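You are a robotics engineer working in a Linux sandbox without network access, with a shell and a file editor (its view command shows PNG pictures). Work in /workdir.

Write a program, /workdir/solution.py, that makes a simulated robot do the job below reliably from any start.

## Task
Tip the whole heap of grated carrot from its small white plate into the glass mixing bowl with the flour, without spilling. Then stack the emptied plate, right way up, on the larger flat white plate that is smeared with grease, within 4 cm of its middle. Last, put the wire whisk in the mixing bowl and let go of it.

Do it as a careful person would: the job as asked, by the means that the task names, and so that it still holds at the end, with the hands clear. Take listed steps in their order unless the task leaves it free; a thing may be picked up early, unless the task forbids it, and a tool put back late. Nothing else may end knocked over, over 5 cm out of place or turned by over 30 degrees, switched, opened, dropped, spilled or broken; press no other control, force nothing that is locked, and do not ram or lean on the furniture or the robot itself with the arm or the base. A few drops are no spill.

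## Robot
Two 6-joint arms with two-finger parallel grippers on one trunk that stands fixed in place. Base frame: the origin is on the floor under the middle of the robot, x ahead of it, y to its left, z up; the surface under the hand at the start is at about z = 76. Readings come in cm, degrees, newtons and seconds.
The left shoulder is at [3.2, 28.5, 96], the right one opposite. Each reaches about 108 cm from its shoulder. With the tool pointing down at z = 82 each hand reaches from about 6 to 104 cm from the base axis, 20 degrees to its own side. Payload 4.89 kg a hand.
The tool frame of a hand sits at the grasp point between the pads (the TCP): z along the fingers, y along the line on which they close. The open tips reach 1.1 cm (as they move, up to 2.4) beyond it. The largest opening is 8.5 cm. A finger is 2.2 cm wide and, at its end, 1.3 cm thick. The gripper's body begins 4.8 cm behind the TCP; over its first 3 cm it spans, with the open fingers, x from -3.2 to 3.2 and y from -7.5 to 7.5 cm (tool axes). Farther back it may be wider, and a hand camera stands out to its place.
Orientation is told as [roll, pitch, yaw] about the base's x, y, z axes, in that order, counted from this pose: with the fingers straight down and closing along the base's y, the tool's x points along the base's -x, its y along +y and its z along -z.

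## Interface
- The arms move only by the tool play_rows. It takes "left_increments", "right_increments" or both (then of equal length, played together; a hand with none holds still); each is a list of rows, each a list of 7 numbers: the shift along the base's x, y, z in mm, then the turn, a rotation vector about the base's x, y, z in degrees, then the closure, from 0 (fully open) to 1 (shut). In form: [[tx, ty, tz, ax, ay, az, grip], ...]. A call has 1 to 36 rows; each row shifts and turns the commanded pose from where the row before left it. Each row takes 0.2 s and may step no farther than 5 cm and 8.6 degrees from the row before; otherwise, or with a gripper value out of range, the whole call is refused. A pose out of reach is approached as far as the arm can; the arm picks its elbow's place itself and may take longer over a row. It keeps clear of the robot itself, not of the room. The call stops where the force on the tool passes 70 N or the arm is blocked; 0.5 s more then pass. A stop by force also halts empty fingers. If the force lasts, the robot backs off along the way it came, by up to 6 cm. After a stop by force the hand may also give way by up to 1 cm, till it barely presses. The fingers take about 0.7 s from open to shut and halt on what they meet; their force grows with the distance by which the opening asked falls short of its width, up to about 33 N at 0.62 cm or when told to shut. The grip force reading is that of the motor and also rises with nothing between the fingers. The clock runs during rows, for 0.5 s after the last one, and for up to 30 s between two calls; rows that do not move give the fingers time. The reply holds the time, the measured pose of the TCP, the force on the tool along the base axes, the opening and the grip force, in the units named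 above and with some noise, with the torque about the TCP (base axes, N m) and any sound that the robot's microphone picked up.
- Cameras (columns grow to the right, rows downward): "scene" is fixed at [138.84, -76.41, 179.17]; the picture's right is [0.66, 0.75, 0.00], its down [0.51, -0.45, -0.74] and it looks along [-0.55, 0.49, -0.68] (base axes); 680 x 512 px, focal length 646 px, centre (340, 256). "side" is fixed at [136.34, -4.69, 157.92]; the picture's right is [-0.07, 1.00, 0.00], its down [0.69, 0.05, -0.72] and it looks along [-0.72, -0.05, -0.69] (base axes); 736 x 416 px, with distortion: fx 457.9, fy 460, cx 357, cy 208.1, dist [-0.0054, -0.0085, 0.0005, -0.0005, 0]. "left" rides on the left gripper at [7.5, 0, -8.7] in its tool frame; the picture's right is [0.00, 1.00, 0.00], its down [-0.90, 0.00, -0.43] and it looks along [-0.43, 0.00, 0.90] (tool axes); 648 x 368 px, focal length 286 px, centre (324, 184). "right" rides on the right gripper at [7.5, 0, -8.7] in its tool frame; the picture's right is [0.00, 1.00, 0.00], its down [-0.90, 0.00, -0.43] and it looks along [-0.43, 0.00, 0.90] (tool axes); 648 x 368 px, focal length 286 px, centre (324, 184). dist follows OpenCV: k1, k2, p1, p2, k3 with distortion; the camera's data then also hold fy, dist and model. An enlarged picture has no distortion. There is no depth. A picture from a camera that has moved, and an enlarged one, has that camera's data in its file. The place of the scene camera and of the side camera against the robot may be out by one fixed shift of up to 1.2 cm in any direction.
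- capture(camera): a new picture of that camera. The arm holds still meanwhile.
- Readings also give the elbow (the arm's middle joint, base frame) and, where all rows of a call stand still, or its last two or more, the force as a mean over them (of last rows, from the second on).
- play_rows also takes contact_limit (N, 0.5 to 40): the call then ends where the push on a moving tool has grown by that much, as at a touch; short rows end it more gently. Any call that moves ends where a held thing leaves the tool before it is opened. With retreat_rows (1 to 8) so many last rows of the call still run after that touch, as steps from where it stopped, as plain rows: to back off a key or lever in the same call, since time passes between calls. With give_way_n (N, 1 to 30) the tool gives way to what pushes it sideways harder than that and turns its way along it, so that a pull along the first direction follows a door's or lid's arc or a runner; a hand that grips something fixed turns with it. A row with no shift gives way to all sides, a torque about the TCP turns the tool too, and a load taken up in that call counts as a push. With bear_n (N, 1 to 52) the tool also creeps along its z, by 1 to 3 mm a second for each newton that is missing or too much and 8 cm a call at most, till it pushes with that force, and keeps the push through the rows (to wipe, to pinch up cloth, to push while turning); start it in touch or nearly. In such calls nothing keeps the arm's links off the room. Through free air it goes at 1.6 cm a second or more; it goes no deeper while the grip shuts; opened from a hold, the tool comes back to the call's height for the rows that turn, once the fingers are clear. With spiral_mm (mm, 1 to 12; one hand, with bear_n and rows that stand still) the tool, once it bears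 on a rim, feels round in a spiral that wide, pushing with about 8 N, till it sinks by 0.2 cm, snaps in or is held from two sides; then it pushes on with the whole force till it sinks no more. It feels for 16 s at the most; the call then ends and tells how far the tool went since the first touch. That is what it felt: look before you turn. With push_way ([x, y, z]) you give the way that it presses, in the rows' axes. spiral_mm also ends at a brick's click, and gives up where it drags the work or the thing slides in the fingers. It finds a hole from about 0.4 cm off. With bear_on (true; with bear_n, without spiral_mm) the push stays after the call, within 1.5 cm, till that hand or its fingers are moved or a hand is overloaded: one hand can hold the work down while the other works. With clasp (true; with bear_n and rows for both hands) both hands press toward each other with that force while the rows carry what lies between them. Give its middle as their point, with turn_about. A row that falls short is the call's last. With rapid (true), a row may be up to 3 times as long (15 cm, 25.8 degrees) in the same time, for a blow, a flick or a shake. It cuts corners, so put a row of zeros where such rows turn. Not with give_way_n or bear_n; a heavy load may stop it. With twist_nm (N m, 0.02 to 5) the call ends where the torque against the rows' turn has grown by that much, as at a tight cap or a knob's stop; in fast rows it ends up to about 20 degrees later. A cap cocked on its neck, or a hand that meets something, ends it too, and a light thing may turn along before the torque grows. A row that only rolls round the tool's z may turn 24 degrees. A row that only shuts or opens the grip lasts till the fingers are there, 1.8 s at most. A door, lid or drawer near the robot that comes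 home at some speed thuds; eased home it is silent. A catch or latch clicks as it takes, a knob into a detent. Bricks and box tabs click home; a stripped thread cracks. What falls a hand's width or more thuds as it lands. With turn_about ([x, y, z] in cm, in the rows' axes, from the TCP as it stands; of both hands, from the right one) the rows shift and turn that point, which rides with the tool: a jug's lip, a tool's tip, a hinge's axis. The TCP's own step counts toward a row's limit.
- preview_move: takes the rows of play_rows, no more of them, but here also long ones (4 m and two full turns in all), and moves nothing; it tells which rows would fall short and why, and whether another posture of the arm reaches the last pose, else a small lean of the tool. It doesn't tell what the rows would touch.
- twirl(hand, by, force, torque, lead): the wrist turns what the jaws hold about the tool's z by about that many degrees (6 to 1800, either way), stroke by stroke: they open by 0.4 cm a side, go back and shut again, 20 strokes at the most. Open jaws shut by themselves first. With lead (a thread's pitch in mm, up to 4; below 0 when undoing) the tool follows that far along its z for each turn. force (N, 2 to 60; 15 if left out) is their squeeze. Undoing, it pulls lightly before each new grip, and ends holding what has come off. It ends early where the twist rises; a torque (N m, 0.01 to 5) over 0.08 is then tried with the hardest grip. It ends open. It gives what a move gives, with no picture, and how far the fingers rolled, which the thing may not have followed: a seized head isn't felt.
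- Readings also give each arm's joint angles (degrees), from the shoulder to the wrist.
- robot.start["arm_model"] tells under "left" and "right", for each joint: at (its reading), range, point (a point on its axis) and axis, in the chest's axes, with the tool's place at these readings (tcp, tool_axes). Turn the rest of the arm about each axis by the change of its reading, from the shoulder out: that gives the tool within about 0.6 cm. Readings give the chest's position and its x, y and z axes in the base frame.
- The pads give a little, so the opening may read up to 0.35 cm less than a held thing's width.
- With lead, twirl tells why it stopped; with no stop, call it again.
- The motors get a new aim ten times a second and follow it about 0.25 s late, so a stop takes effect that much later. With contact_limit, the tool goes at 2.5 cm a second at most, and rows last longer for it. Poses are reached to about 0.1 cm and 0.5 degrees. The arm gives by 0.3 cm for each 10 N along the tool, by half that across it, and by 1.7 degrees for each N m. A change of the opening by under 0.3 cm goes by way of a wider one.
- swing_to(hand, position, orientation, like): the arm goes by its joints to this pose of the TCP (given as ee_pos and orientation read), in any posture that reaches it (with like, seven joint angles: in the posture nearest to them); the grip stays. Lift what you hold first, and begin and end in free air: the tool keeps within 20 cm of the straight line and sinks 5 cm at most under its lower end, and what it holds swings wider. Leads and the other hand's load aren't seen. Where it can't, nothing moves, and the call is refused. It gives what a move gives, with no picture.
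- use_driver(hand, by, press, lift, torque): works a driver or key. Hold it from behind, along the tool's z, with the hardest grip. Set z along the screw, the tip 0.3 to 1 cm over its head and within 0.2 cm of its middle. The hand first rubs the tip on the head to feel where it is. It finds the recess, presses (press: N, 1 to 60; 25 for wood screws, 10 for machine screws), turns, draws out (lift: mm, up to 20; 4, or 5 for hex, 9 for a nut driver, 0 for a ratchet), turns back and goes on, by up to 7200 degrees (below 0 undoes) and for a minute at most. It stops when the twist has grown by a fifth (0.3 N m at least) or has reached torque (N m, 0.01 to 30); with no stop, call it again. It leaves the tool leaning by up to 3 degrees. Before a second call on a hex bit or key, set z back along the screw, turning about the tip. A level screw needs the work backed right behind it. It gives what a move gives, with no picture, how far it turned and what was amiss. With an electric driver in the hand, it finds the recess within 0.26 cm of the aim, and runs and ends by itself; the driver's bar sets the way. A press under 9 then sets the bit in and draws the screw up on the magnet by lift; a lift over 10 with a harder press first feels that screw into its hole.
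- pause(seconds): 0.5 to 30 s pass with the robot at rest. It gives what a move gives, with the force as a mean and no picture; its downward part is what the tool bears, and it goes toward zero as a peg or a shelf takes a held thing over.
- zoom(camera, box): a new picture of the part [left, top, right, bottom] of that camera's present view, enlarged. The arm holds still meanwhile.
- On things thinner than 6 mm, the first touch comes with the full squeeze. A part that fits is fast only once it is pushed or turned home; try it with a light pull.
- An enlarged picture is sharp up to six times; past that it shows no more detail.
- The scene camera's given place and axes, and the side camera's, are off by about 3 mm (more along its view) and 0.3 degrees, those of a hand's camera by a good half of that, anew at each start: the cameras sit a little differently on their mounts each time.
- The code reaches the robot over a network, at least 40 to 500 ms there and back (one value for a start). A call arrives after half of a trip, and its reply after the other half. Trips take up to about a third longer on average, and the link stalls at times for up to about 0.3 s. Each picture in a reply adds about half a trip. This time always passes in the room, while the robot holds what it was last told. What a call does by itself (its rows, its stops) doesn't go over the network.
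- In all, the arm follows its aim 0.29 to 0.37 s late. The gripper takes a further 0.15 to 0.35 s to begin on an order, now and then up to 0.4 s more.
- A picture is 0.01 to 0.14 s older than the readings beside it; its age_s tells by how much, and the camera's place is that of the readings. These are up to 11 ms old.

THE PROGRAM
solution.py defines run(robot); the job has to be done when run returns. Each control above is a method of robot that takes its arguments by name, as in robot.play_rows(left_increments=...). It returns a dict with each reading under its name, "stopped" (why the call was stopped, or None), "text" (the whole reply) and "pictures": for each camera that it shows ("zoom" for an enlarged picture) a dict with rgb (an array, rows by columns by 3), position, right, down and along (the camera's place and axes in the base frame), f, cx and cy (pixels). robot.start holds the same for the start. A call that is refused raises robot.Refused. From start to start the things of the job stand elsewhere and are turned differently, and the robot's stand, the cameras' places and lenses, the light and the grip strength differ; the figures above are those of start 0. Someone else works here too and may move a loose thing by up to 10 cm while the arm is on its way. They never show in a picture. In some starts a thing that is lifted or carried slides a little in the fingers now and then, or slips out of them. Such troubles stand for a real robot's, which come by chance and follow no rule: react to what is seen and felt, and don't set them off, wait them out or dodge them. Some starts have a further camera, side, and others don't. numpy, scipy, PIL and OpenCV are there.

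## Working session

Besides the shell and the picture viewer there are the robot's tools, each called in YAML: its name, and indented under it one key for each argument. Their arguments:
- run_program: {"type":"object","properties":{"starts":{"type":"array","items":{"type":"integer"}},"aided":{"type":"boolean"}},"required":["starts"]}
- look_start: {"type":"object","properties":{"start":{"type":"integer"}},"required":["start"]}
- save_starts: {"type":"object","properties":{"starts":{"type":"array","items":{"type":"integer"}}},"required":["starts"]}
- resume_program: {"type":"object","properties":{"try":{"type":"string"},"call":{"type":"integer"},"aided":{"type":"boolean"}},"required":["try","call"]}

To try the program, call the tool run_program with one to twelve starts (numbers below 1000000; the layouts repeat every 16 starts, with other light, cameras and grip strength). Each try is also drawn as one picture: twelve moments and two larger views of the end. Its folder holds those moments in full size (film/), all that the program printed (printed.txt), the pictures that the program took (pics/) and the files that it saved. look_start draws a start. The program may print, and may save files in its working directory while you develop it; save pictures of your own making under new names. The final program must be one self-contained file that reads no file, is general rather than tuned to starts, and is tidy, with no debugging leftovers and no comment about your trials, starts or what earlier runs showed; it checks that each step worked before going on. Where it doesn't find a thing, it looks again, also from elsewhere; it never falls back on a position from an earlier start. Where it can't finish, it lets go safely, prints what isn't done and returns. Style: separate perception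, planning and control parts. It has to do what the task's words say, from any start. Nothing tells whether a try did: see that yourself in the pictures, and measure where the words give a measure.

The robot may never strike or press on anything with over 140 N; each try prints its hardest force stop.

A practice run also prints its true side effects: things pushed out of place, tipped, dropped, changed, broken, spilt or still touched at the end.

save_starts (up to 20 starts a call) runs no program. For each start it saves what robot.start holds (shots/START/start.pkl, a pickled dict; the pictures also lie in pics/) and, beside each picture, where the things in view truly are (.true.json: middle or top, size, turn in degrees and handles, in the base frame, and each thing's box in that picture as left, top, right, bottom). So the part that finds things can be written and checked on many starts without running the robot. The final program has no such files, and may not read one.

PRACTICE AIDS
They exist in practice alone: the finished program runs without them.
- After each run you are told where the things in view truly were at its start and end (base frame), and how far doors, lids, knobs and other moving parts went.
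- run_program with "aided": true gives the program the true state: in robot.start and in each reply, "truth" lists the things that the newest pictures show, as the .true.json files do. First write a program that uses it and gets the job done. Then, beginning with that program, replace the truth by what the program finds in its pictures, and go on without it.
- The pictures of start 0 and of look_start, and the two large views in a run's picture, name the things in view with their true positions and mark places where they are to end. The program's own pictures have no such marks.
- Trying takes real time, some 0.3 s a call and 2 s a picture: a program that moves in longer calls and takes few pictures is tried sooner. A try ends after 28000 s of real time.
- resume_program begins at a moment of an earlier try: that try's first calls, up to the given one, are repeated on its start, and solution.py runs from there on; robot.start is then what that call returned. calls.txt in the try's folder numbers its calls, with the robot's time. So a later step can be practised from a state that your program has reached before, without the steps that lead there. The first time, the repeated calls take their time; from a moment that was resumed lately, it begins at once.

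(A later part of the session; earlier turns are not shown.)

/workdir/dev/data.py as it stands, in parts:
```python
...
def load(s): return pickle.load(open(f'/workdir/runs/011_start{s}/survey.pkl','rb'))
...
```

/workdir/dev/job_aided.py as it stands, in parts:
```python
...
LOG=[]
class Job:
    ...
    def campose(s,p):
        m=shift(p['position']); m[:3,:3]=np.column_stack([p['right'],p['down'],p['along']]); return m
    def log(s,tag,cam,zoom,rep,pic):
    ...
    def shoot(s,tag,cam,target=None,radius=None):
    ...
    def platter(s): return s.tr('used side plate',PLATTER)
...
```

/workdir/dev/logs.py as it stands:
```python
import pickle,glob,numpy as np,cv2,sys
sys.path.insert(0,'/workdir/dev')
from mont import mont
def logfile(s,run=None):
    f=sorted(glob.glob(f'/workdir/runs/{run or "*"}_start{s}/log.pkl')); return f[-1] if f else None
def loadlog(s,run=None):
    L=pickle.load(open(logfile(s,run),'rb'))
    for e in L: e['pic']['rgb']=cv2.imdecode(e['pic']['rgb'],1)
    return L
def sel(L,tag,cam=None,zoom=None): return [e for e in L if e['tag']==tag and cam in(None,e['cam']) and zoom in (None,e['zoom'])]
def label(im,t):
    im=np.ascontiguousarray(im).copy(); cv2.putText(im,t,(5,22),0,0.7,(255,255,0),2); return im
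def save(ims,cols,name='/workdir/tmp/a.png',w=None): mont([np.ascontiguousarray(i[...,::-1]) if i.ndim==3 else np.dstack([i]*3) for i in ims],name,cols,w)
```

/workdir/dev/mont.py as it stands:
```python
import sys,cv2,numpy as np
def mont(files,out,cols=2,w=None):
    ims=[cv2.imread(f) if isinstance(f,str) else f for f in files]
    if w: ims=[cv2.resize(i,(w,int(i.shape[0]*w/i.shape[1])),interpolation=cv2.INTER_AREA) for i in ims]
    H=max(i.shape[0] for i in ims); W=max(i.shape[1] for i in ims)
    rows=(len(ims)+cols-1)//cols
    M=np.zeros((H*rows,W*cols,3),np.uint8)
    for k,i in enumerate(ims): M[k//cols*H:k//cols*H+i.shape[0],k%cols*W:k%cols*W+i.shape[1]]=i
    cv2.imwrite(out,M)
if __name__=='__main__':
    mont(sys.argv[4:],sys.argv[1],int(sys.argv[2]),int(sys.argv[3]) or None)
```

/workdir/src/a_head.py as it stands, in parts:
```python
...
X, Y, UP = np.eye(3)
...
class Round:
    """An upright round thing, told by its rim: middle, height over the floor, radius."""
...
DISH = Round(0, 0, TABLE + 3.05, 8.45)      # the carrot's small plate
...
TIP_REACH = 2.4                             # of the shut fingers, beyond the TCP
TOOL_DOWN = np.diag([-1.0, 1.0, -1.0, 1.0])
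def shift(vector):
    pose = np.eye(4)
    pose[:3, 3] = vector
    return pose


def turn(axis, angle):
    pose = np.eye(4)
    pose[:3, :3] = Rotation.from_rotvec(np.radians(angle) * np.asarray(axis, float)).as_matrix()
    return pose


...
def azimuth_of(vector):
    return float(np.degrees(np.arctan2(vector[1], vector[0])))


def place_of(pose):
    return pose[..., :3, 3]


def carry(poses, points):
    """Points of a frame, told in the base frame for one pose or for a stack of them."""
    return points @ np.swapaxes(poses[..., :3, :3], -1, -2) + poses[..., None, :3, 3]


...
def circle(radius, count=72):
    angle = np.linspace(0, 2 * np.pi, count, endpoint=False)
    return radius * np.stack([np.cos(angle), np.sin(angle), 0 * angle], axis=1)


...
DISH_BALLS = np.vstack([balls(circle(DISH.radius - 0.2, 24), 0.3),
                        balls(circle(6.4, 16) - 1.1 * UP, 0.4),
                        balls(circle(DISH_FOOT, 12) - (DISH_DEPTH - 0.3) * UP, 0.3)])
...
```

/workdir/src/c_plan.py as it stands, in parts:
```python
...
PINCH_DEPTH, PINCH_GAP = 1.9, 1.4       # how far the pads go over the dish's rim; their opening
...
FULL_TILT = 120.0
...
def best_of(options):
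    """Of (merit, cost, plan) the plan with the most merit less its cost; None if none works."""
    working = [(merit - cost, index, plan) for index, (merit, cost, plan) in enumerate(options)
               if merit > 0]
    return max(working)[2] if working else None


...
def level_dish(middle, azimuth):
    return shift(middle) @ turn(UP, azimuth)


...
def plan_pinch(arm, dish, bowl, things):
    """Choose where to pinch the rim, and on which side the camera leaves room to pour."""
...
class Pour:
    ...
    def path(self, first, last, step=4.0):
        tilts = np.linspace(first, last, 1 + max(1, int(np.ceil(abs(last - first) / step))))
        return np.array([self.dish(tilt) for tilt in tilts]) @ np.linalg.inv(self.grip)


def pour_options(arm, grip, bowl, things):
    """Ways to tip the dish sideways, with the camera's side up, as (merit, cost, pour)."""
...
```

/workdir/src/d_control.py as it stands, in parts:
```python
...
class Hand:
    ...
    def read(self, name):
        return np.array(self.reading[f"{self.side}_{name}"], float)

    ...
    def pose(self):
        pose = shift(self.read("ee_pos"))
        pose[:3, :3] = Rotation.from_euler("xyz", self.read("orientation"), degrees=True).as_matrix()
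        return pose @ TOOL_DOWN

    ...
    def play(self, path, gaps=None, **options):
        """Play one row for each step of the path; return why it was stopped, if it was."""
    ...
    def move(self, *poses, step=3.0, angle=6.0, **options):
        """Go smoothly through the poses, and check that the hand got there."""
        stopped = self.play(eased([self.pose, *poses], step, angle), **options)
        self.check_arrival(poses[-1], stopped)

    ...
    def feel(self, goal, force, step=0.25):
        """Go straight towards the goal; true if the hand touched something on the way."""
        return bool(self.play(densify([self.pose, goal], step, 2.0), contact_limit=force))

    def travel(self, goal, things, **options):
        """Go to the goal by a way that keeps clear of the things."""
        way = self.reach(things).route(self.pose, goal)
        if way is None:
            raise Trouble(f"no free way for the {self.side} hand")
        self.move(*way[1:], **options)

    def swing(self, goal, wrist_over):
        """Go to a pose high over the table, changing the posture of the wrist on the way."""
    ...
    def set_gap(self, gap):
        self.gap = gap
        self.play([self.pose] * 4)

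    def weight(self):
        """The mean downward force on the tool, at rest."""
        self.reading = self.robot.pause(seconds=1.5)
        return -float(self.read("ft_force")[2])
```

View /workdir/tmp/a.png

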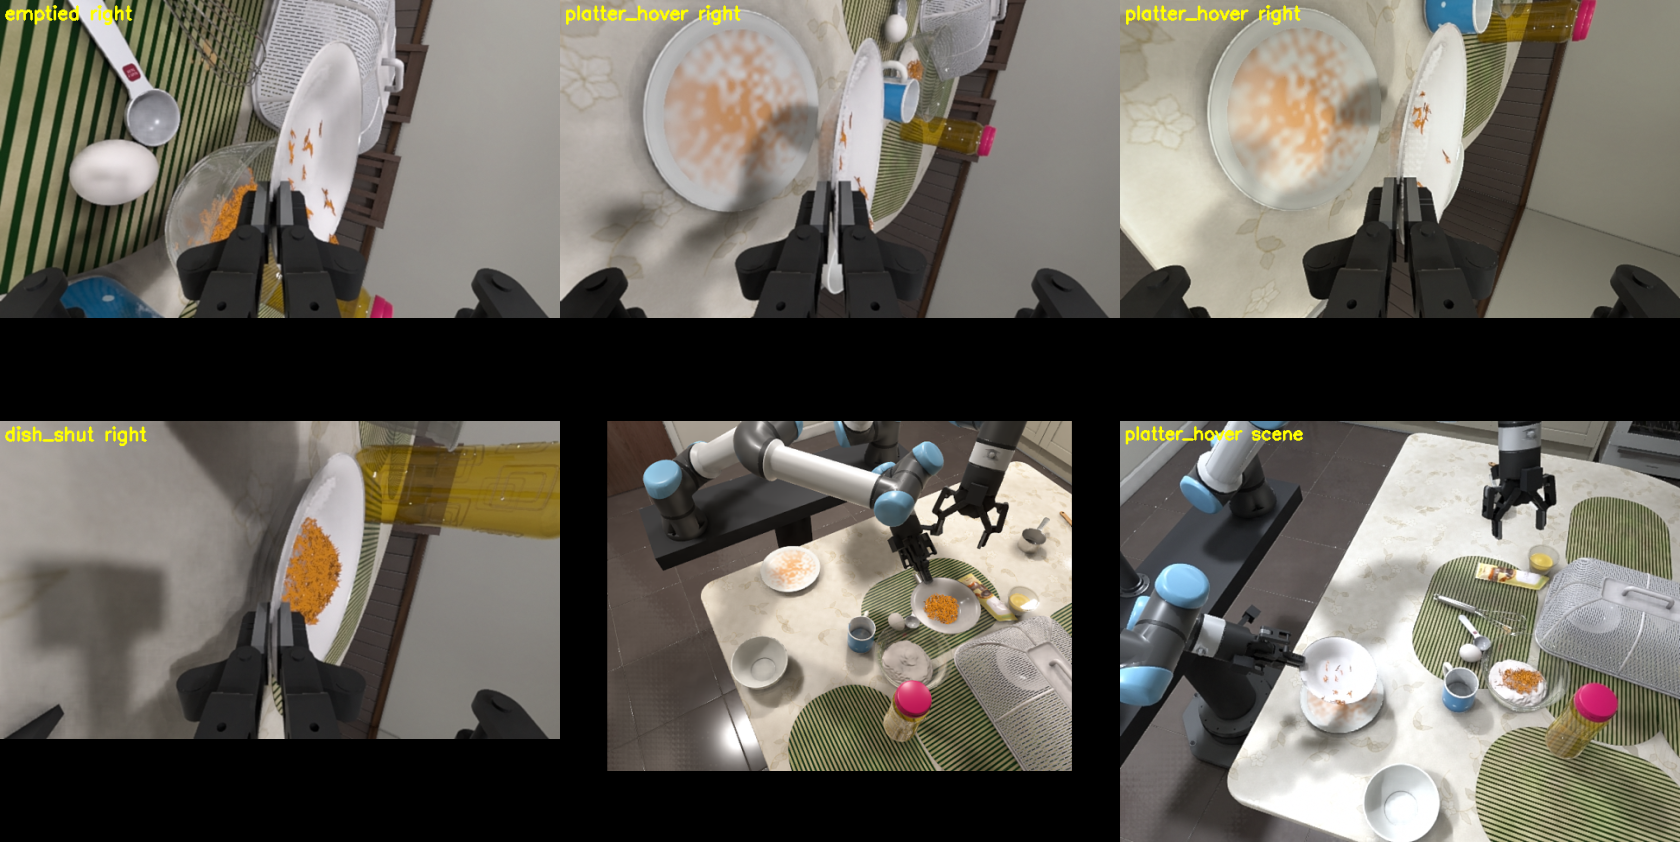

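```bash
cd /workdir; cat > dev/exp1.py <<'E'

class Exp(Job):
    def left_over(s,tag,grip):
        R=s.right; s.shoot(tag,'right',place_of(R.pose@grip),9); 
        e=LOG[-1]; p=e['pic']; rgb=cv2.imdecode(p['rgb'],1).astype(float)
        P=carry(R.pose@grip,circle(8.0))-p['position']; uv=np.stack([p['cx']+p['f']*(P@p['right'])/(P@p['along']),p['cy']+p['f']*(P@p['down'])/(P@p['along'])],1)
        m=np.zeros(rgb.shape[:2],np.uint8); cv2.fillConvexPoly(m,uv.astype(np.int32),1)
        o=(rgb[...,0]>1.25*rgb[...,1])&(rgb[...,0]>1.9*rgb[...,2])&(rgb[...,0]>50)&(m>0)
        t=s.T['plate']; c=carry(R.pose@grip,np.array([-1.5*UP]))[0]
        print(tag,'%.1f'%(100*o.sum()/m.sum()),np.round((np.array(t['centre'])-c)@R.pose[:3,:3],1),end='; ')
    def run(s):
        R,L=s.right,s.left
        L.move(shift((50,45,120))@TOOL_DOWN,step=4.5)
        b=s.bowl; o=lambda x,y,z,r: Round(x+b.x-93.3,y+b.y+2.5,z,r)
        obst=[o(77.7,-10.2,84.7,4.0),o(74.5,-38.5,82.8,7.5),o(105.2,-13.9,98.2,4.3)]
        dish=s.dish; things=obst+[s.bowl,s.platter]
        P=plan_pinch(R.arm,dish,s.bowl,things)
        R.swing(shift(10*UP)@P.hover,True); R.gap=PINCH_GAP
        R.travel(P.hover,things+[dish]); R.move(P.ready)
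        R.feel(P.grasp@shift(-0.8*UP),4)
        R.set_gap(0.7)
        up=P.grasp[:3,1]*np.sign(P.grasp[2,1])
        G=shift(0.15*up)@P.grasp
        R.move(G@shift(-0.8*UP)); s.held=['plate']
        t=R.feel(G@shift(1.5*UP),3,0.15); d=(np.linalg.inv(P.grasp)@R.pose)[:3,3]
        s.shoot('in','right'); print('touch',t,'depth %.2f'%(1.9+d[2]),np.round(d,2),R.read('ft_force'),'dish moved',np.round(np.subtract(s.T['plate']['centre'],dish.middle),1),s.T['plate']['tilt'])
        R.move(R.pose@shift(-0.1*UP)); R.set_gap(0); G=R.pose; grip=np.linalg.inv(G)@level_dish(s.dish.middle,azimuth_of(G[:3,2]))
        R.load=(grip,DISH_BALLS); R.move(shift(12*UP)@G,step=2); s.left_over('full',grip); print(R.width,s.T['plate']['tilt'])
        bowl=s.bowl; pour=best_of(pour_options(R.arm,grip,bowl,things))
        R.travel(pour.path(0,0)[0],things,step=2,angle=4)
        R.move(*pour.path(0,FULL_TILT,3),step=2,angle=3)
        s.left_over('120',grip)
        top=pour.path(FULL_TILT,FULL_TILT)[0]
        for a in (4.5,8,11,14.5):
            st=R.play([top]+[shift(a*UP)@top,top]*4+[top]*3,rapid=a>5); t0=R.reading['time_s']
            if st: print(st)
            s.left_over('v%d'%a,grip)
        n=(top@grip)[:3,2]
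        t2=shift(3*UP)@top; R.move(t2)
        st=R.play([t2]+[shift(-8*n)@t2,t2]*4+[t2]*3,rapid=True); s.left_over('n8',grip)
        s.shoot('end','scene',bowl.middle,25)
def run(robot):
    try: Exp(robot).run()
    except (Trouble,robot.Refused) as e:
        import traceback; print(traceback.format_exc()[-300:])
    finally: pickle.dump(LOG,open('exp.pkl','wb'))
E
cat src/a_head.py src/c_plan.py src/d_control.py dev/job_aided.py dev/exp1.py > solution.py; python3 -c "import ast;ast.parse(open('solution.py').read())"
```

```text
(no output)
```

run_program:
  starts: [6,13,0,10]
  aided: true

```text
start 6: the program ran to its end; ended at 61 s after 29 calls; force stops 0; side effects: carrot plate tipped; carrot plate is still touched; picture: runs/014_start6/film.png
truly, at the start (base frame, cm): plate middle [95.9, -16.8, 77.6], turned -90.0 degrees; glass mixing bowl middle [98.3, 2.5, 80.5], turned -90.0 degrees; used side plate middle [58.4, -12.9, 77.0], turned -171.0 degrees; whisk middle [84.4, 21.2, 77.9], turned -11.0 degrees
truly, at the end (base frame, cm): plate middle [98.9, 3.7, 94.0], turned 144.0 degrees; glass mixing bowl middle [98.3, 2.5, 80.5], turned -90.0 degrees; used side plate middle [58.4, -12.9, 77.0], turned -171.0 degrees; whisk middle [84.4, 21.2, 77.9], turned -11.0 degrees; mug middle [83.8, -4.0, 80.4], turned 134.0 degrees; egg middle [85.4, 7.1, 78.3], turned -87.0 degrees; bottle cap middle [110.2, -8.9, 97.0], turned -90.0 degrees; measuring spoon middle [84.6, 14.7, 77.1], turned 131.0 degrees; oil bottle middle [110.2, -8.9, 86.8], turned -90.0 degrees; striped place mat middle [84.5, 21.3, 76.1], turned -90.0 degrees; striped place mat middle [118.0, 16.6, 76.1], turned -90.0 degrees; cereal bowl middle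 [79.5, -33.5, 79.4], turned -90.0 degrees; striped place mat middle [116.2, -22.2, 76.1], turned -3.0 degrees; saucer middle [113.9, 30.2, 77.5], turned -90.0 degrees; fried meat patty middle [114.0, 30.2, 77.3], turned 15.0 degrees; baking powder packet middle [91.8, 37.7, 77.1], turned -89.0 degrees
touch True depth 2.82 [-0.    0.23  0.92] [0.4 0.7 0.1] dish moved [ 0.4  0.1 -1.5] 0
full 29.2 [-0.1  0.2 -0.1]; 0.38 2
120 3.1 [-0.5  0.3  0.5]; v4 3.1 [-0.5  0.4  0.4]; v8 2.0 [-0.6  0.4  0.4]; v11 2.0 [-0.6  0.4  0.4]; v14 2.0 [-0.7  0.4  0.5]; n8 1.9 [-0.7  0.4  0.5];

start 13: the program ran to its end; ended at 65 s after 29 calls; force stops 0; side effects: carrot plate tipped; carrot plate is still touched; picture: runs/014_start13/film.png
truly, at the start (base frame, cm): plate middle [90.9, -21.8, 77.6], turned -90.0 degrees; glass mixing bowl middle [93.3, -2.5, 80.5], turned -90.0 degrees; used side plate middle [52.3, -20.2, 77.0], turned 152.0 degrees; whisk middle [79.4, 16.2, 77.9], turned -11.0 degrees
truly, at the end (base frame, cm): plate middle [93.0, -1.9, 94.7], turned 177.0 degrees; glass mixing bowl middle [93.3, -2.5, 80.5], turned -90.0 degrees; used side plate middle [52.3, -20.2, 77.0], turned 152.0 degrees; whisk middle [79.4, 16.2, 77.9], turned -11.0 degrees; bottle cap middle [105.2, -13.9, 97.0], turned -90.0 degrees; mug middle [78.8, -9.0, 80.4], turned 134.0 degrees; oil bottle middle [105.2, -13.9, 86.8], turned -90.0 degrees; egg middle [80.4, 2.1, 78.3], turned -86.0 degrees; measuring spoon middle [79.6, 9.7, 77.1], turned 131.0 degrees; striped place mat middle [79.5, 16.3, 76.1], turned -90.0 degrees; striped place mat middle [111.2, -27.2, 76.1], turned -3.0 degrees; cereal bowl middle [74.5, -38.5, 79.4], turned -90.0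 degrees; striped place mat middle [113.0, 11.6, 76.1], turned -90.0 degrees; saucer middle [108.9, 25.2, 77.5], turned -90.0 degrees; fried meat patty middle [109.0, 25.2, 77.3], turned 15.0 degrees
touch True depth 3.05 [-0.05  0.33  1.15] [ 0.7 -0.2  1. ] dish moved [ 0.6  0.  -1.5] 0
full 31.8 [ 0.   0.2 -0.1]; 0.34 2
120 3.0 [-0.4  0.3 -0. ]; v4 2.6 [-0.6  0.3 -0.1]; v8 2.6 [-0.7  0.3 -0.1]; v11 2.0 [-0.7  0.3 -0.1]; v14 1.1 [-1.1  0.3 -0.2]; n8 0.8 [-1.2  0.3 -0.1];

start 0: the program ran to its end; ended at 67 s after 29 calls; force stops 0; side effects: carrot plate tipped; carrot plate is still touched; picture: runs/014_start0/film.png
truly, at the start (base frame, cm): plate middle [90.9, -26.7, 77.6], turned -90.0 degrees; glass mixing bowl middle [93.3, -7.5, 80.5], turned -90.0 degrees; used side plate middle [47.2, -23.0, 77.0], turned -136.0 degrees; whisk middle [79.4, 11.2, 77.9], turned -11.0 degrees
truly, at the end (base frame, cm): plate middle [93.5, -7.5, 95.6], turned 151.0 degrees; glass mixing bowl middle [93.3, -7.5, 80.5], turned -90.0 degrees; used side plate middle [47.2, -23.0, 77.0], turned -136.0 degrees; whisk middle [79.4, 11.2, 77.9], turned -11.0 degrees; mug middle [78.8, -14.0, 80.4], turned 134.0 degrees; bottle cap middle [105.2, -18.8, 97.0], turned -90.0 degrees; egg middle [80.4, -2.9, 78.3], turned -86.0 degrees; oil bottle middle [105.2, -18.9, 86.8], turned -90.0 degrees; measuring spoon middle [79.6, 4.7, 77.1], turned 131.0 degrees; striped place mat middle [79.5, 11.3, 76.1], turned -90.0 degrees; cereal bowl middle [74.5, -43.5, 79.4], turned -90.0 degrees; striped place mat middle [111.2, -32.2, 76.1], turned -2.0 degrees; striped place mat middle [113.0, 6.6, 76.1], turned -90.0 degrees; saucer middle [108.9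, 20.3, 77.5], turned -90.0 degrees; fried meat patty middle [109.0, 20.3, 77.3], turned 15.0 degrees; baking powder packet middle [86.8, 27.8, 77.1], turned -89.0 degrees
touch True depth 2.65 [0.01 0.18 0.75] [ 0.8 -0.1 -0.2] dish moved [ 0.2  0.  -1.5] 0
full 31.3 [-0.   0.2 -0.1]; 0.34 2
120 4.3 [-0.   0.3 -0.1]; v4 4.3 [-0.1  0.3 -0.1]; v8 2.4 [-0.1  0.3 -0.1]; v11 1.5 [-0.   0.3 -0.1]; v14 0.8 [-0.1  0.4 -0.1]; n8 0.8 [-0.   0.3 -0.1];

start 10: the program ran to its end; ended at 65 s after 29 calls; force stops 0; side effects: carrot plate tipped; carrot plate is still touched; picture: runs/014_start10/film.png
truly, at the start (base frame, cm): plate middle [85.9, -21.7, 77.6], turned -90.0 degrees; glass mixing bowl middle [88.3, -2.5, 80.5], turned -90.0 degrees; used side plate middle [40.5, -16.9, 77.0], turned 151.0 degrees; whisk middle [74.4, 16.2, 77.9], turned -11.0 degrees; cereal bowl middle [69.5, -38.5, 79.4], turned -90.0 degrees
truly, at the end (base frame, cm): plate middle [88.0, -2.6, 94.4], turned 166.0 degrees; glass mixing bowl middle [88.3, -2.5, 80.5], turned -90.0 degrees; used side plate middle [40.5, -16.9, 77.0], turned 151.0 degrees; whisk middle [74.4, 16.2, 77.9], turned -11.0 degrees; mug middle [73.8, -9.0, 80.4], turned 134.0 degrees; bottle cap middle [100.2, -13.8, 97.0], turned -90.0 degrees; egg middle [75.4, 2.1, 78.3], turned -86.0 degrees; oil bottle middle [100.2, -13.9, 86.8], turned -90.0 degrees; measuring spoon middle [74.6, 9.7, 77.1], turned 131.0 degrees; striped place mat middle [74.5, 16.3, 76.1], turned -90.0 degrees; cereal bowl middle [69.5, -38.5, 79.4], turned -90.0 degrees; striped place mat middle [106.2, -27.2, 76.1], turned -2.0 degrees; striped place mat middle [108.0, 11.6, 76.1], turned -90.0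 degrees; saucer middle [103.9, 25.3, 77.5], turned -90.0 degrees; fried meat patty middle [104.0, 25.3, 77.3], turned 15.0 degrees
touch True depth 2.78 [-0.07  0.28  0.88] [0.  0.1 1.3] dish moved [ 0.3  0.  -1.5] 0
full 27.3 [ 0.1  0.3 -0.1]; 0.36 2
120 4.5 [-0.   0.4 -0.1]; v4 3.2 [ 0.1  0.4 -0.1]; v8 2.4 [ 0.   0.4 -0.2]; v11 1.8 [-0.5  0.4 -0.2]; v14 1.7 [-0.5  0.4 -0.2]; n8 2.3 [-0.9  0.5 -0.2];
```

```bash
cd /workdir; cat > /tmp/x.py <<'E'
exec(open('/workdir/dev/logs.py').read())
ims=[]
for s in (6,13,0,10):
    L=pickle.load(open(f'/workdir/runs/014_start{s}/exp.pkl','rb'))
    for e in L:
        if e['tag'] in('full','120','v4','v8','v11','v14','n8'): ims.append(label(cv2.imdecode(e['pic']['rgb'],1)[:300,300:470],e['tag']))
    ims.append(cv2.resize(cv2.imdecode(L[-1]['pic']['rgb'],1)[60:460,240:466],(170,300)))
save(ims,8)
E
python3 /tmp/x.py
```

```text
(no output)
```

View /workdir/tmp/a.png

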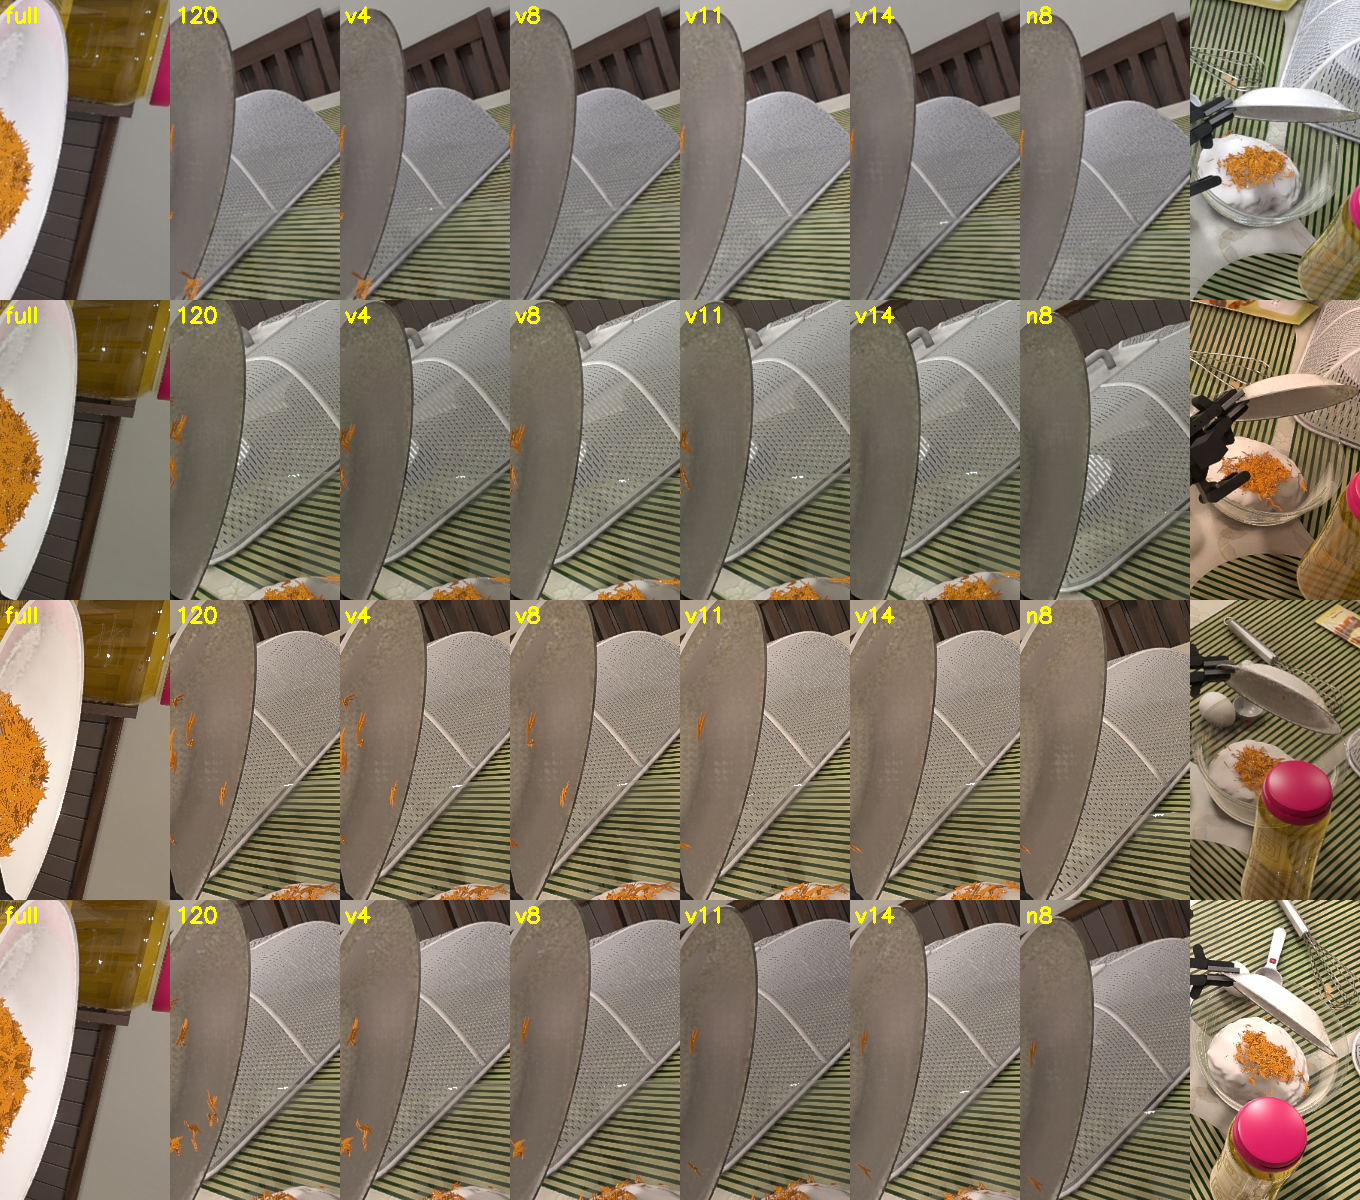

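```bash
cd /workdir; cat > /tmp/x.py <<'E'
exec(open('/workdir/dev/logs.py').read())
ims=[]
for s in (6,13,0,10):
    L=pickle.load(open(f'/workdir/runs/014_start{s}/exp.pkl','rb'))
    for e in L:
        if e['tag'] in('120','v4','v8','v11','v14','n8'): ims.append(label(cv2.imdecode(e['pic']['rgb'],1)[70:368,190:380],e['tag']))
save(ims,6)
L=loadlog(3); a=sel(L,'bowl_hover','left',True)[0]['pic']['rgb']; b=sel(L,'emptied','left',True)[0]['pic']['rgb']; c=sel(L,'bowl1','right',True)[0]['pic']['rgb']
save([cv2.resize(i,None,fx=2,fy=2,interpolation=cv2.INTER_CUBIC) for i in (a[40:330,170:500],b[0:290,170:500],c[0:290,170:500])],3,'/workdir/tmp/b.png')
E
python3 /tmp/x.py
```

```text
(no output)
```

View /workdir/tmp/a.png

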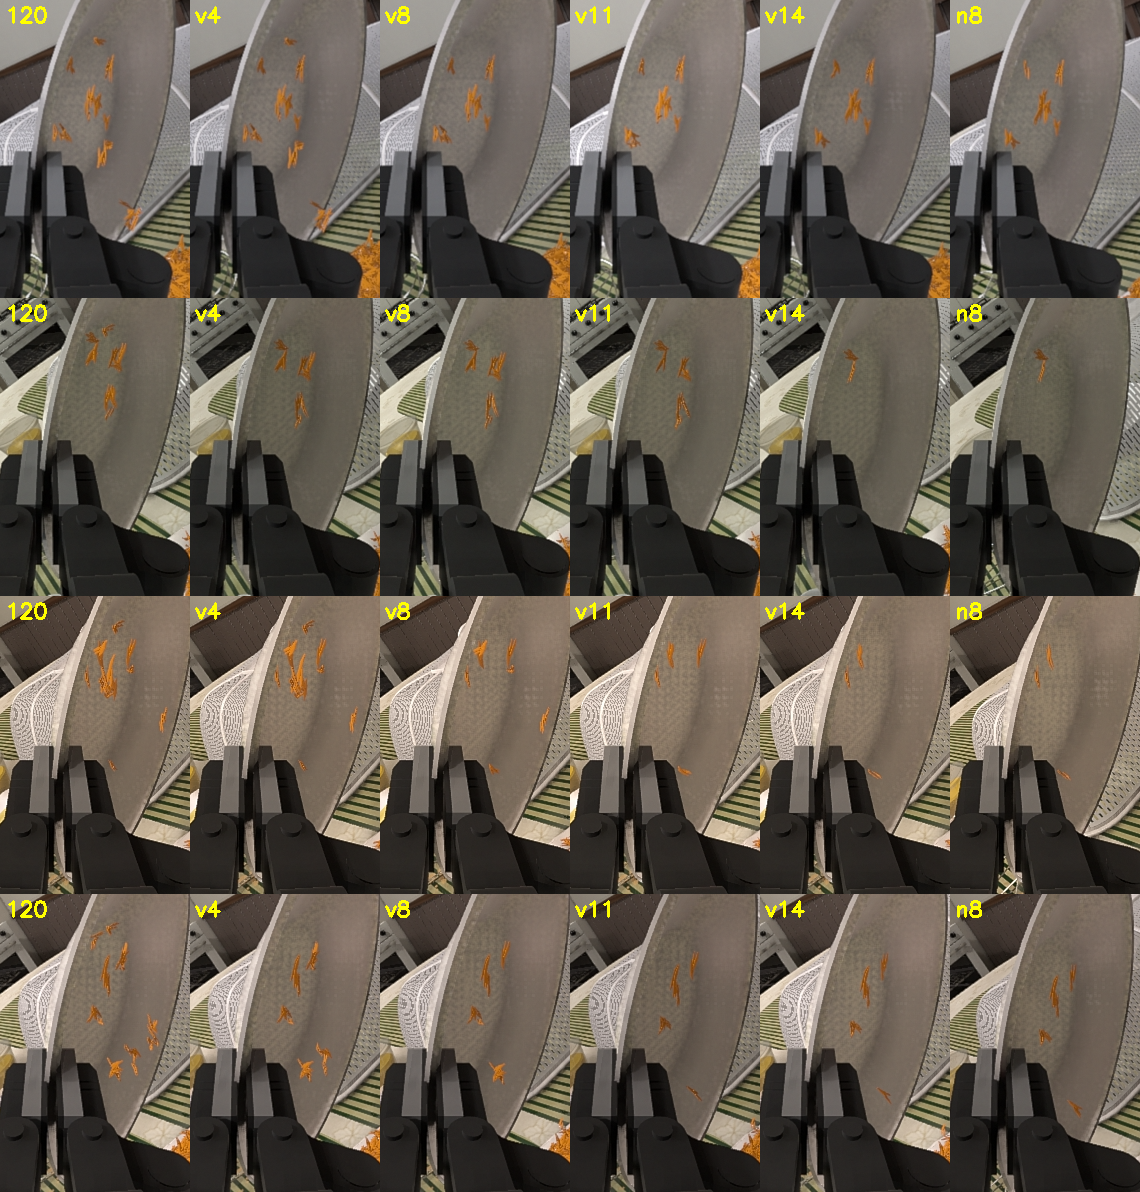

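View /workdir/tmp/b.png

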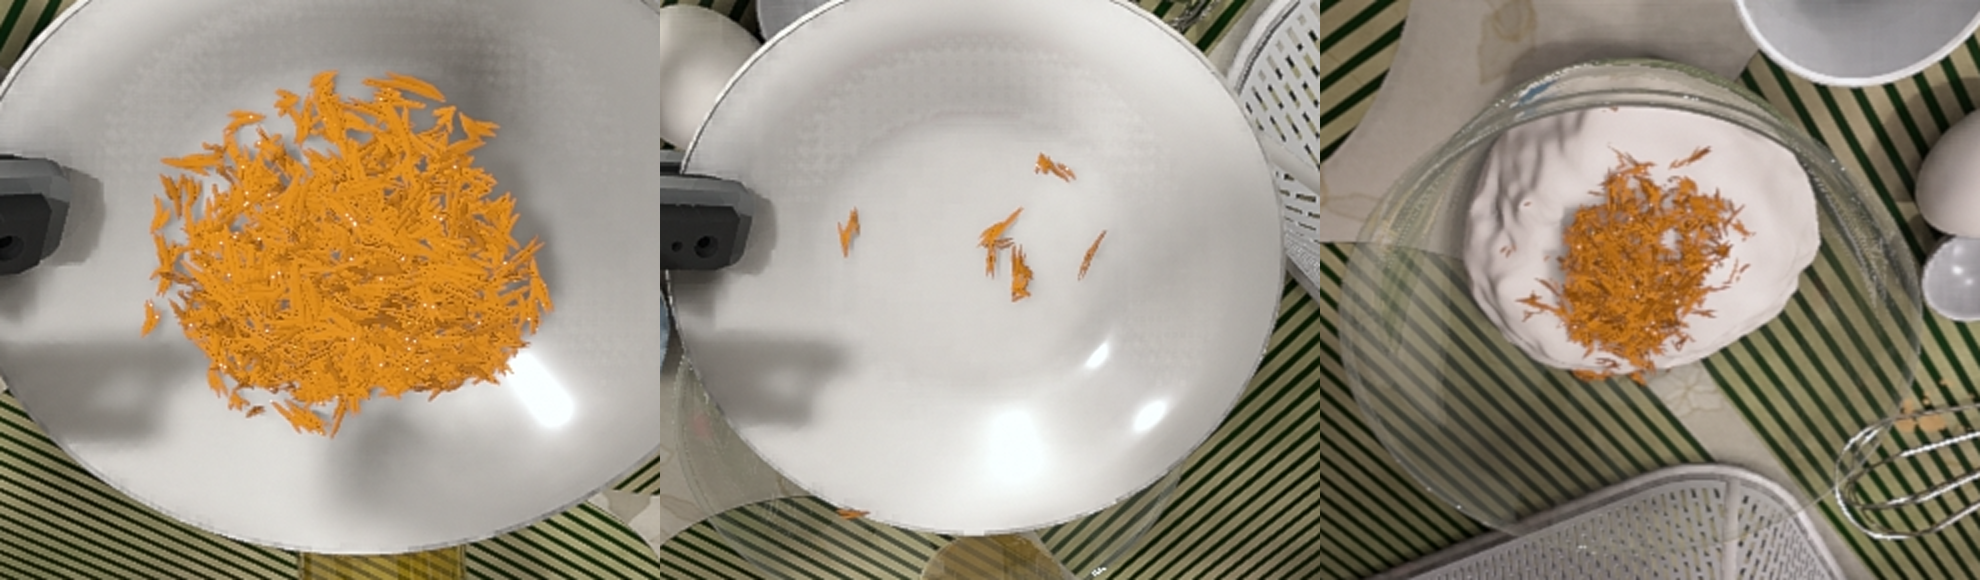

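```bash
cd /workdir; cat > dev/exp2.py <<'E'

class Exp(Job):
    def run(s):
        R,L=s.right,s.left
        b=s.bowl; o=lambda x,y,z,r: Round(x+b.x-93.3,y+b.y+2.5,z,r)
        obst=[o(77.7,-10.2,84.7,4.0),o(74.5,-38.5,82.8,7.5),o(105.2,-13.9,98.2,4.3)]
        dish=s.dish; things=obst+[s.bowl,s.platter]
        P=plan_pinch(R.arm,dish,s.bowl,things); az=azimuth_of(P.grasp[:3,2])
        R.swing(shift(10*UP)@P.hover,True); R.gap=PINCH_GAP
        R.travel(P.hover,things+[dish]); R.move(P.ready); s.held=['plate']
        k=int(s.platter.x*10)%2
        for dip,gap,off in ([(30,1.4,0.15),(30,1.4,0.3),(30,1.4,0.45),(30,2.0,0.6),(30,2.0,0.8)],[(26,1.4,0.15),(26,1.4,0.35),(26,1.4,0.5),(34,1.4,0.3),(34,1.4,0.5)])[k]:
            s.shoot('in','scene',dish.middle,12); dish=s.dish
            along=turn(Y,dip)[:3,0]; G=shift(-DISH.radius*X-TIP_REACH*along); G[:3,:3]=np.column_stack([Y,np.cross(along,Y),along]); G=level_dish(dish.middle,az)@G
            R.set_gap(gap); R.move(G@shift(-1.5*UP)); R.move(G@shift(0.8*UP),step=1); G=G@shift(off*Y); R.move(G@shift(0.8*UP))
            out=[]
            for d in (2.0,2.4,2.7,3.0,3.3):
                t=R.feel(G@shift(d*UP),4,0.15); e=(np.linalg.inv(G)@R.pose)[:3,3]; T=truth_of(R.reading,'plate')
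                out.append('%.1f:%.1f/%.1f'%(e[2],np.hypot(T['centre'][0]-dish.x,T['centre'][1]-dish.y),T['tilt'])+('T' if t else ''))
                if t: break
            print(dip,gap,off,*out)
            R.move(R.pose@shift(-0.5*UP),G@shift(-off*Y+0.8*UP),G@shift(-off*Y-2*UP),step=1)
def truth_of(r,n): return [t for t in r['truth'] if t['name']==n][0]
def run(robot):
    try: Exp(robot).run()
    except (Trouble,robot.Refused) as e:
        import traceback; print(traceback.format_exc()[-300:])
E
cat src/a_head.py src/c_plan.py src/d_control.py dev/job_aided.py dev/exp2.py > solution.py; python3 -c "import ast;ast.parse(open('solution.py').read())"
```

```text
(no output)
```

run_program:
  starts: [0,1]
  aided: true

```text
start 0: the program ran to its end; ended at 87 s after 48 calls; force stops 0; side effects: none; picture: runs/015_start0/film.png
truly, at the start (base frame, cm): plate middle [90.9, -26.7, 77.6], turned -90.0 degrees; glass mixing bowl middle [93.3, -7.5, 80.5], turned -90.0 degrees; used side plate middle [47.2, -23.0, 77.0], turned -136.0 degrees; whisk middle [79.4, 11.2, 77.9], turned -11.0 degrees
truly, at the end (base frame, cm): plate middle [91.2, -26.7, 77.6], turned -91.0 degrees; glass mixing bowl middle [93.3, -7.5, 80.5], turned -90.0 degrees; used side plate middle [47.2, -23.0, 77.0], turned -136.0 degrees; whisk middle [79.4, 11.2, 77.9], turned -11.0 degrees; mug middle [78.8, -14.0, 80.4], turned 134.0 degrees; cereal bowl middle [74.5, -43.5, 79.4], turned -90.0 degrees; egg middle [80.5, -2.9, 78.3], turned -86.0 degrees; oil bottle middle [105.2, -18.8, 86.8], turned -90.0 degrees; measuring spoon middle [79.6, 4.7, 77.1], turned 131.0 degrees; bottle cap middle [105.2, -18.8, 97.0], turned -90.0 degrees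; striped place mat middle [111.2, -32.2, 76.1], turned -2.0 degrees; striped place mat middle [79.5, 11.3, 76.1], turned -90.0 degrees
30 1.4 0.15 2.0:0.0/0.0 2.2:0.0/0.0T
30 1.4 0.3 2.0:0.0/0.0 2.3:0.0/0.0 2.4:0.0/0.0T
30 1.4 0.45 2.0:0.0/0.0 2.4:0.0/0.0 2.5:0.0/0.0T
30 2.0 0.6 2.0:0.0/0.0 2.3:0.0/0.0 2.4:0.0/0.0T
30 2.0 0.8 2.1:0.2/0.0 2.4:0.2/0.0 2.7:0.2/0.0 2.9:0.3/0.0T

start 1: the program ran to its end; ended at 95 s after 47 calls; force stops 0; side effects: none; picture: runs/015_start1/film.png
truly, at the start (base frame, cm): plate middle [90.9, -16.8, 77.6], turned -90.0 degrees; glass mixing bowl middle [93.3, 2.5, 80.5], turned -90.0 degrees; used side plate middle [47.5, -8.9, 77.0], turned 129.0 degrees; whisk middle [79.4, 21.2, 77.9], turned -11.0 degrees; cereal bowl middle [74.5, -33.5, 79.4], turned -90.0 degrees
truly, at the end (base frame, cm): plate middle [91.5, -16.6, 77.6], turned -90.0 degrees; glass mixing bowl middle [93.3, 2.5, 80.5], turned -90.0 degrees; used side plate middle [47.5, -8.9, 77.0], turned 129.0 degrees; whisk middle [79.4, 21.2, 77.9], turned -11.0 degrees; mug middle [78.8, -4.0, 80.4], turned 134.0 degrees; cereal bowl middle [74.5, -33.5, 79.4], turned -90.0 degrees; egg middle [80.5, 7.1, 78.3], turned -86.0 degrees; oil bottle middle [105.2, -8.9, 86.8], turned -90.0 degrees; bottle cap middle [105.2, -8.9, 97.0], turned -90.0 degrees; striped place mat middle [111.2, -22.2, 76.1], turned -3.0 degrees; measuring spoon middle [79.6, 14.7, 77.1], turned 131.0 degrees; striped place mat middle [79.6, 21.3, 76.1], turned -90.0 degrees
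26 1.4 0.15 1.8:0.0/0.0T
26 1.4 0.35 2.0:0.1/0.0 2.0:0.1/0.0T
26 1.4 0.5 2.1:0.5/0.0 2.3:0.5/0.0T
34 1.4 0.3 2.1:0.0/0.0 2.3:0.0/0.0 2.7:0.0/0.0 2.7:0.0/0.0T
34 1.4 0.5 2.0:0.0/0.0 2.4:0.0/0.0 2.7:0.0/0.0 3.0:0.0/0.0 3.0:0.0/0.0T
```

```bash
cd /workdir; python3 - <<'E'
import pickle,numpy as np
np.set_printoptions(precision=3,suppress=True)
for s in range(16):
    st=pickle.load(open(f'shots/{s}/start.pkl','rb')); P=st['pictures']
    print(s,[ (c,p['rgb'].shape[1],round(p['f']),p.get('model'),p.get('dist')) if 'dist' in p else (c,round(p['f'])) for c,p in P.items()], np.round(P['scene']['position']))
E
```

```text
0 [('scene', 646), ('right', 286), ('left', 286), ('side', 736, 458, 'radial', array([-0.005, -0.009,  0.001, -0.001,  0.   ]))] [139. -76. 179.]
1 [('scene', 473), ('right', 286), ('left', 286), ('side', 736, 530, 'radial', array([-0.005, -0.009,  0.001, -0.001,  0.   ]))] [119. -57. 147.]
2 [('scene', 429), ('right', 286), ('left', 286), ('side', 736, 474, 'radial', array([-0.005, -0.009,  0.001, -0.001,  0.   ]))] [107. -48. 176.]
3 [('scene', 536), ('right', 286), ('left', 286), ('side', 736, 530, 'radial', array([-0.005, -0.009,  0.001, -0.001,  0.   ]))] [124. -60. 144.]
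4 [('scene', 703), ('right', 286), ('left', 286), ('side', 736, 429, 'radial', array([-0.005, -0.009,  0.001, -0.001,  0.   ]))] [166. -13. 168.]
5 [('scene', 481), ('right', 286), ('left', 286), ('side', 736, 567, 'radial', array([-0.005, -0.009,  0.001, -0.001,  0.   ]))] [107. -43. 173.]
6 [('scene', 528), ('right', 286), ('left', 286), ('side', 736, 567, 'radial', array([-0.005, -0.009,  0.001, -0.001,  0.   ]))] [ 85. -55. 172.]
7 [('scene', 703), ('right', 286), ('left', 286), ('side', 736, 424, 'radial', array([-0.005, -0.009,  0.001, -0.001,  0.   ]))] [ 84.  53. 174.]
8 [('scene', 552), ('right', 286), ('left', 286), ('side', 736, 567, 'radial', array([-0.005, -0.009,  0.001, -0.001,  0.   ]))] [127.  -7. 170.]
9 [('scene', 673), ('right', 286), ('left', 286), ('side', 736, 510, 'radial', array([-0.005, -0.009,  0.001, -0.001,  0.   ]))] [115. -63. 198.]
10 [('scene', 507), ('right', 286), ('left', 286), ('side', 736, 516, 'radial', array([-0.005, -0.009,  0.001, -0.001,  0.   ]))] [113. -38. 168.]
11 [('scene', 608), ('right', 286), ('left', 286), ('side', 736, 539, 'radial', array([-0.005, -0.009,  0.001, -0.001,  0.   ]))] [118.  53. 144.]
12 [('scene', 668), ('right', 286), ('left', 286), ('side', 736, 478, 'radial', array([-0.005, -0.009,  0.001, -0.001,  0.   ]))] [105.  69. 148.]
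13 [('scene', 499), ('right', 286), ('left', 286), ('side', 736, 502, 'radial', array([-0.005, -0.009,  0.001, -0.001,  0.   ]))] [ 87. -65. 165.]
14 [('scene', 606), ('right', 286), ('left', 286), ('side', 736, 418, 'radial', array([-0.005, -0.009,  0.001, -0.001,  0.   ]))] [ 98.  51. 171.]
15 [('scene', 516), ('right', 286), ('left', 286), ('side', 736, 567, 'radial', array([-0.005, -0.009,  0.001, -0.001,  0.   ]))] [111. -36. 175.]
```

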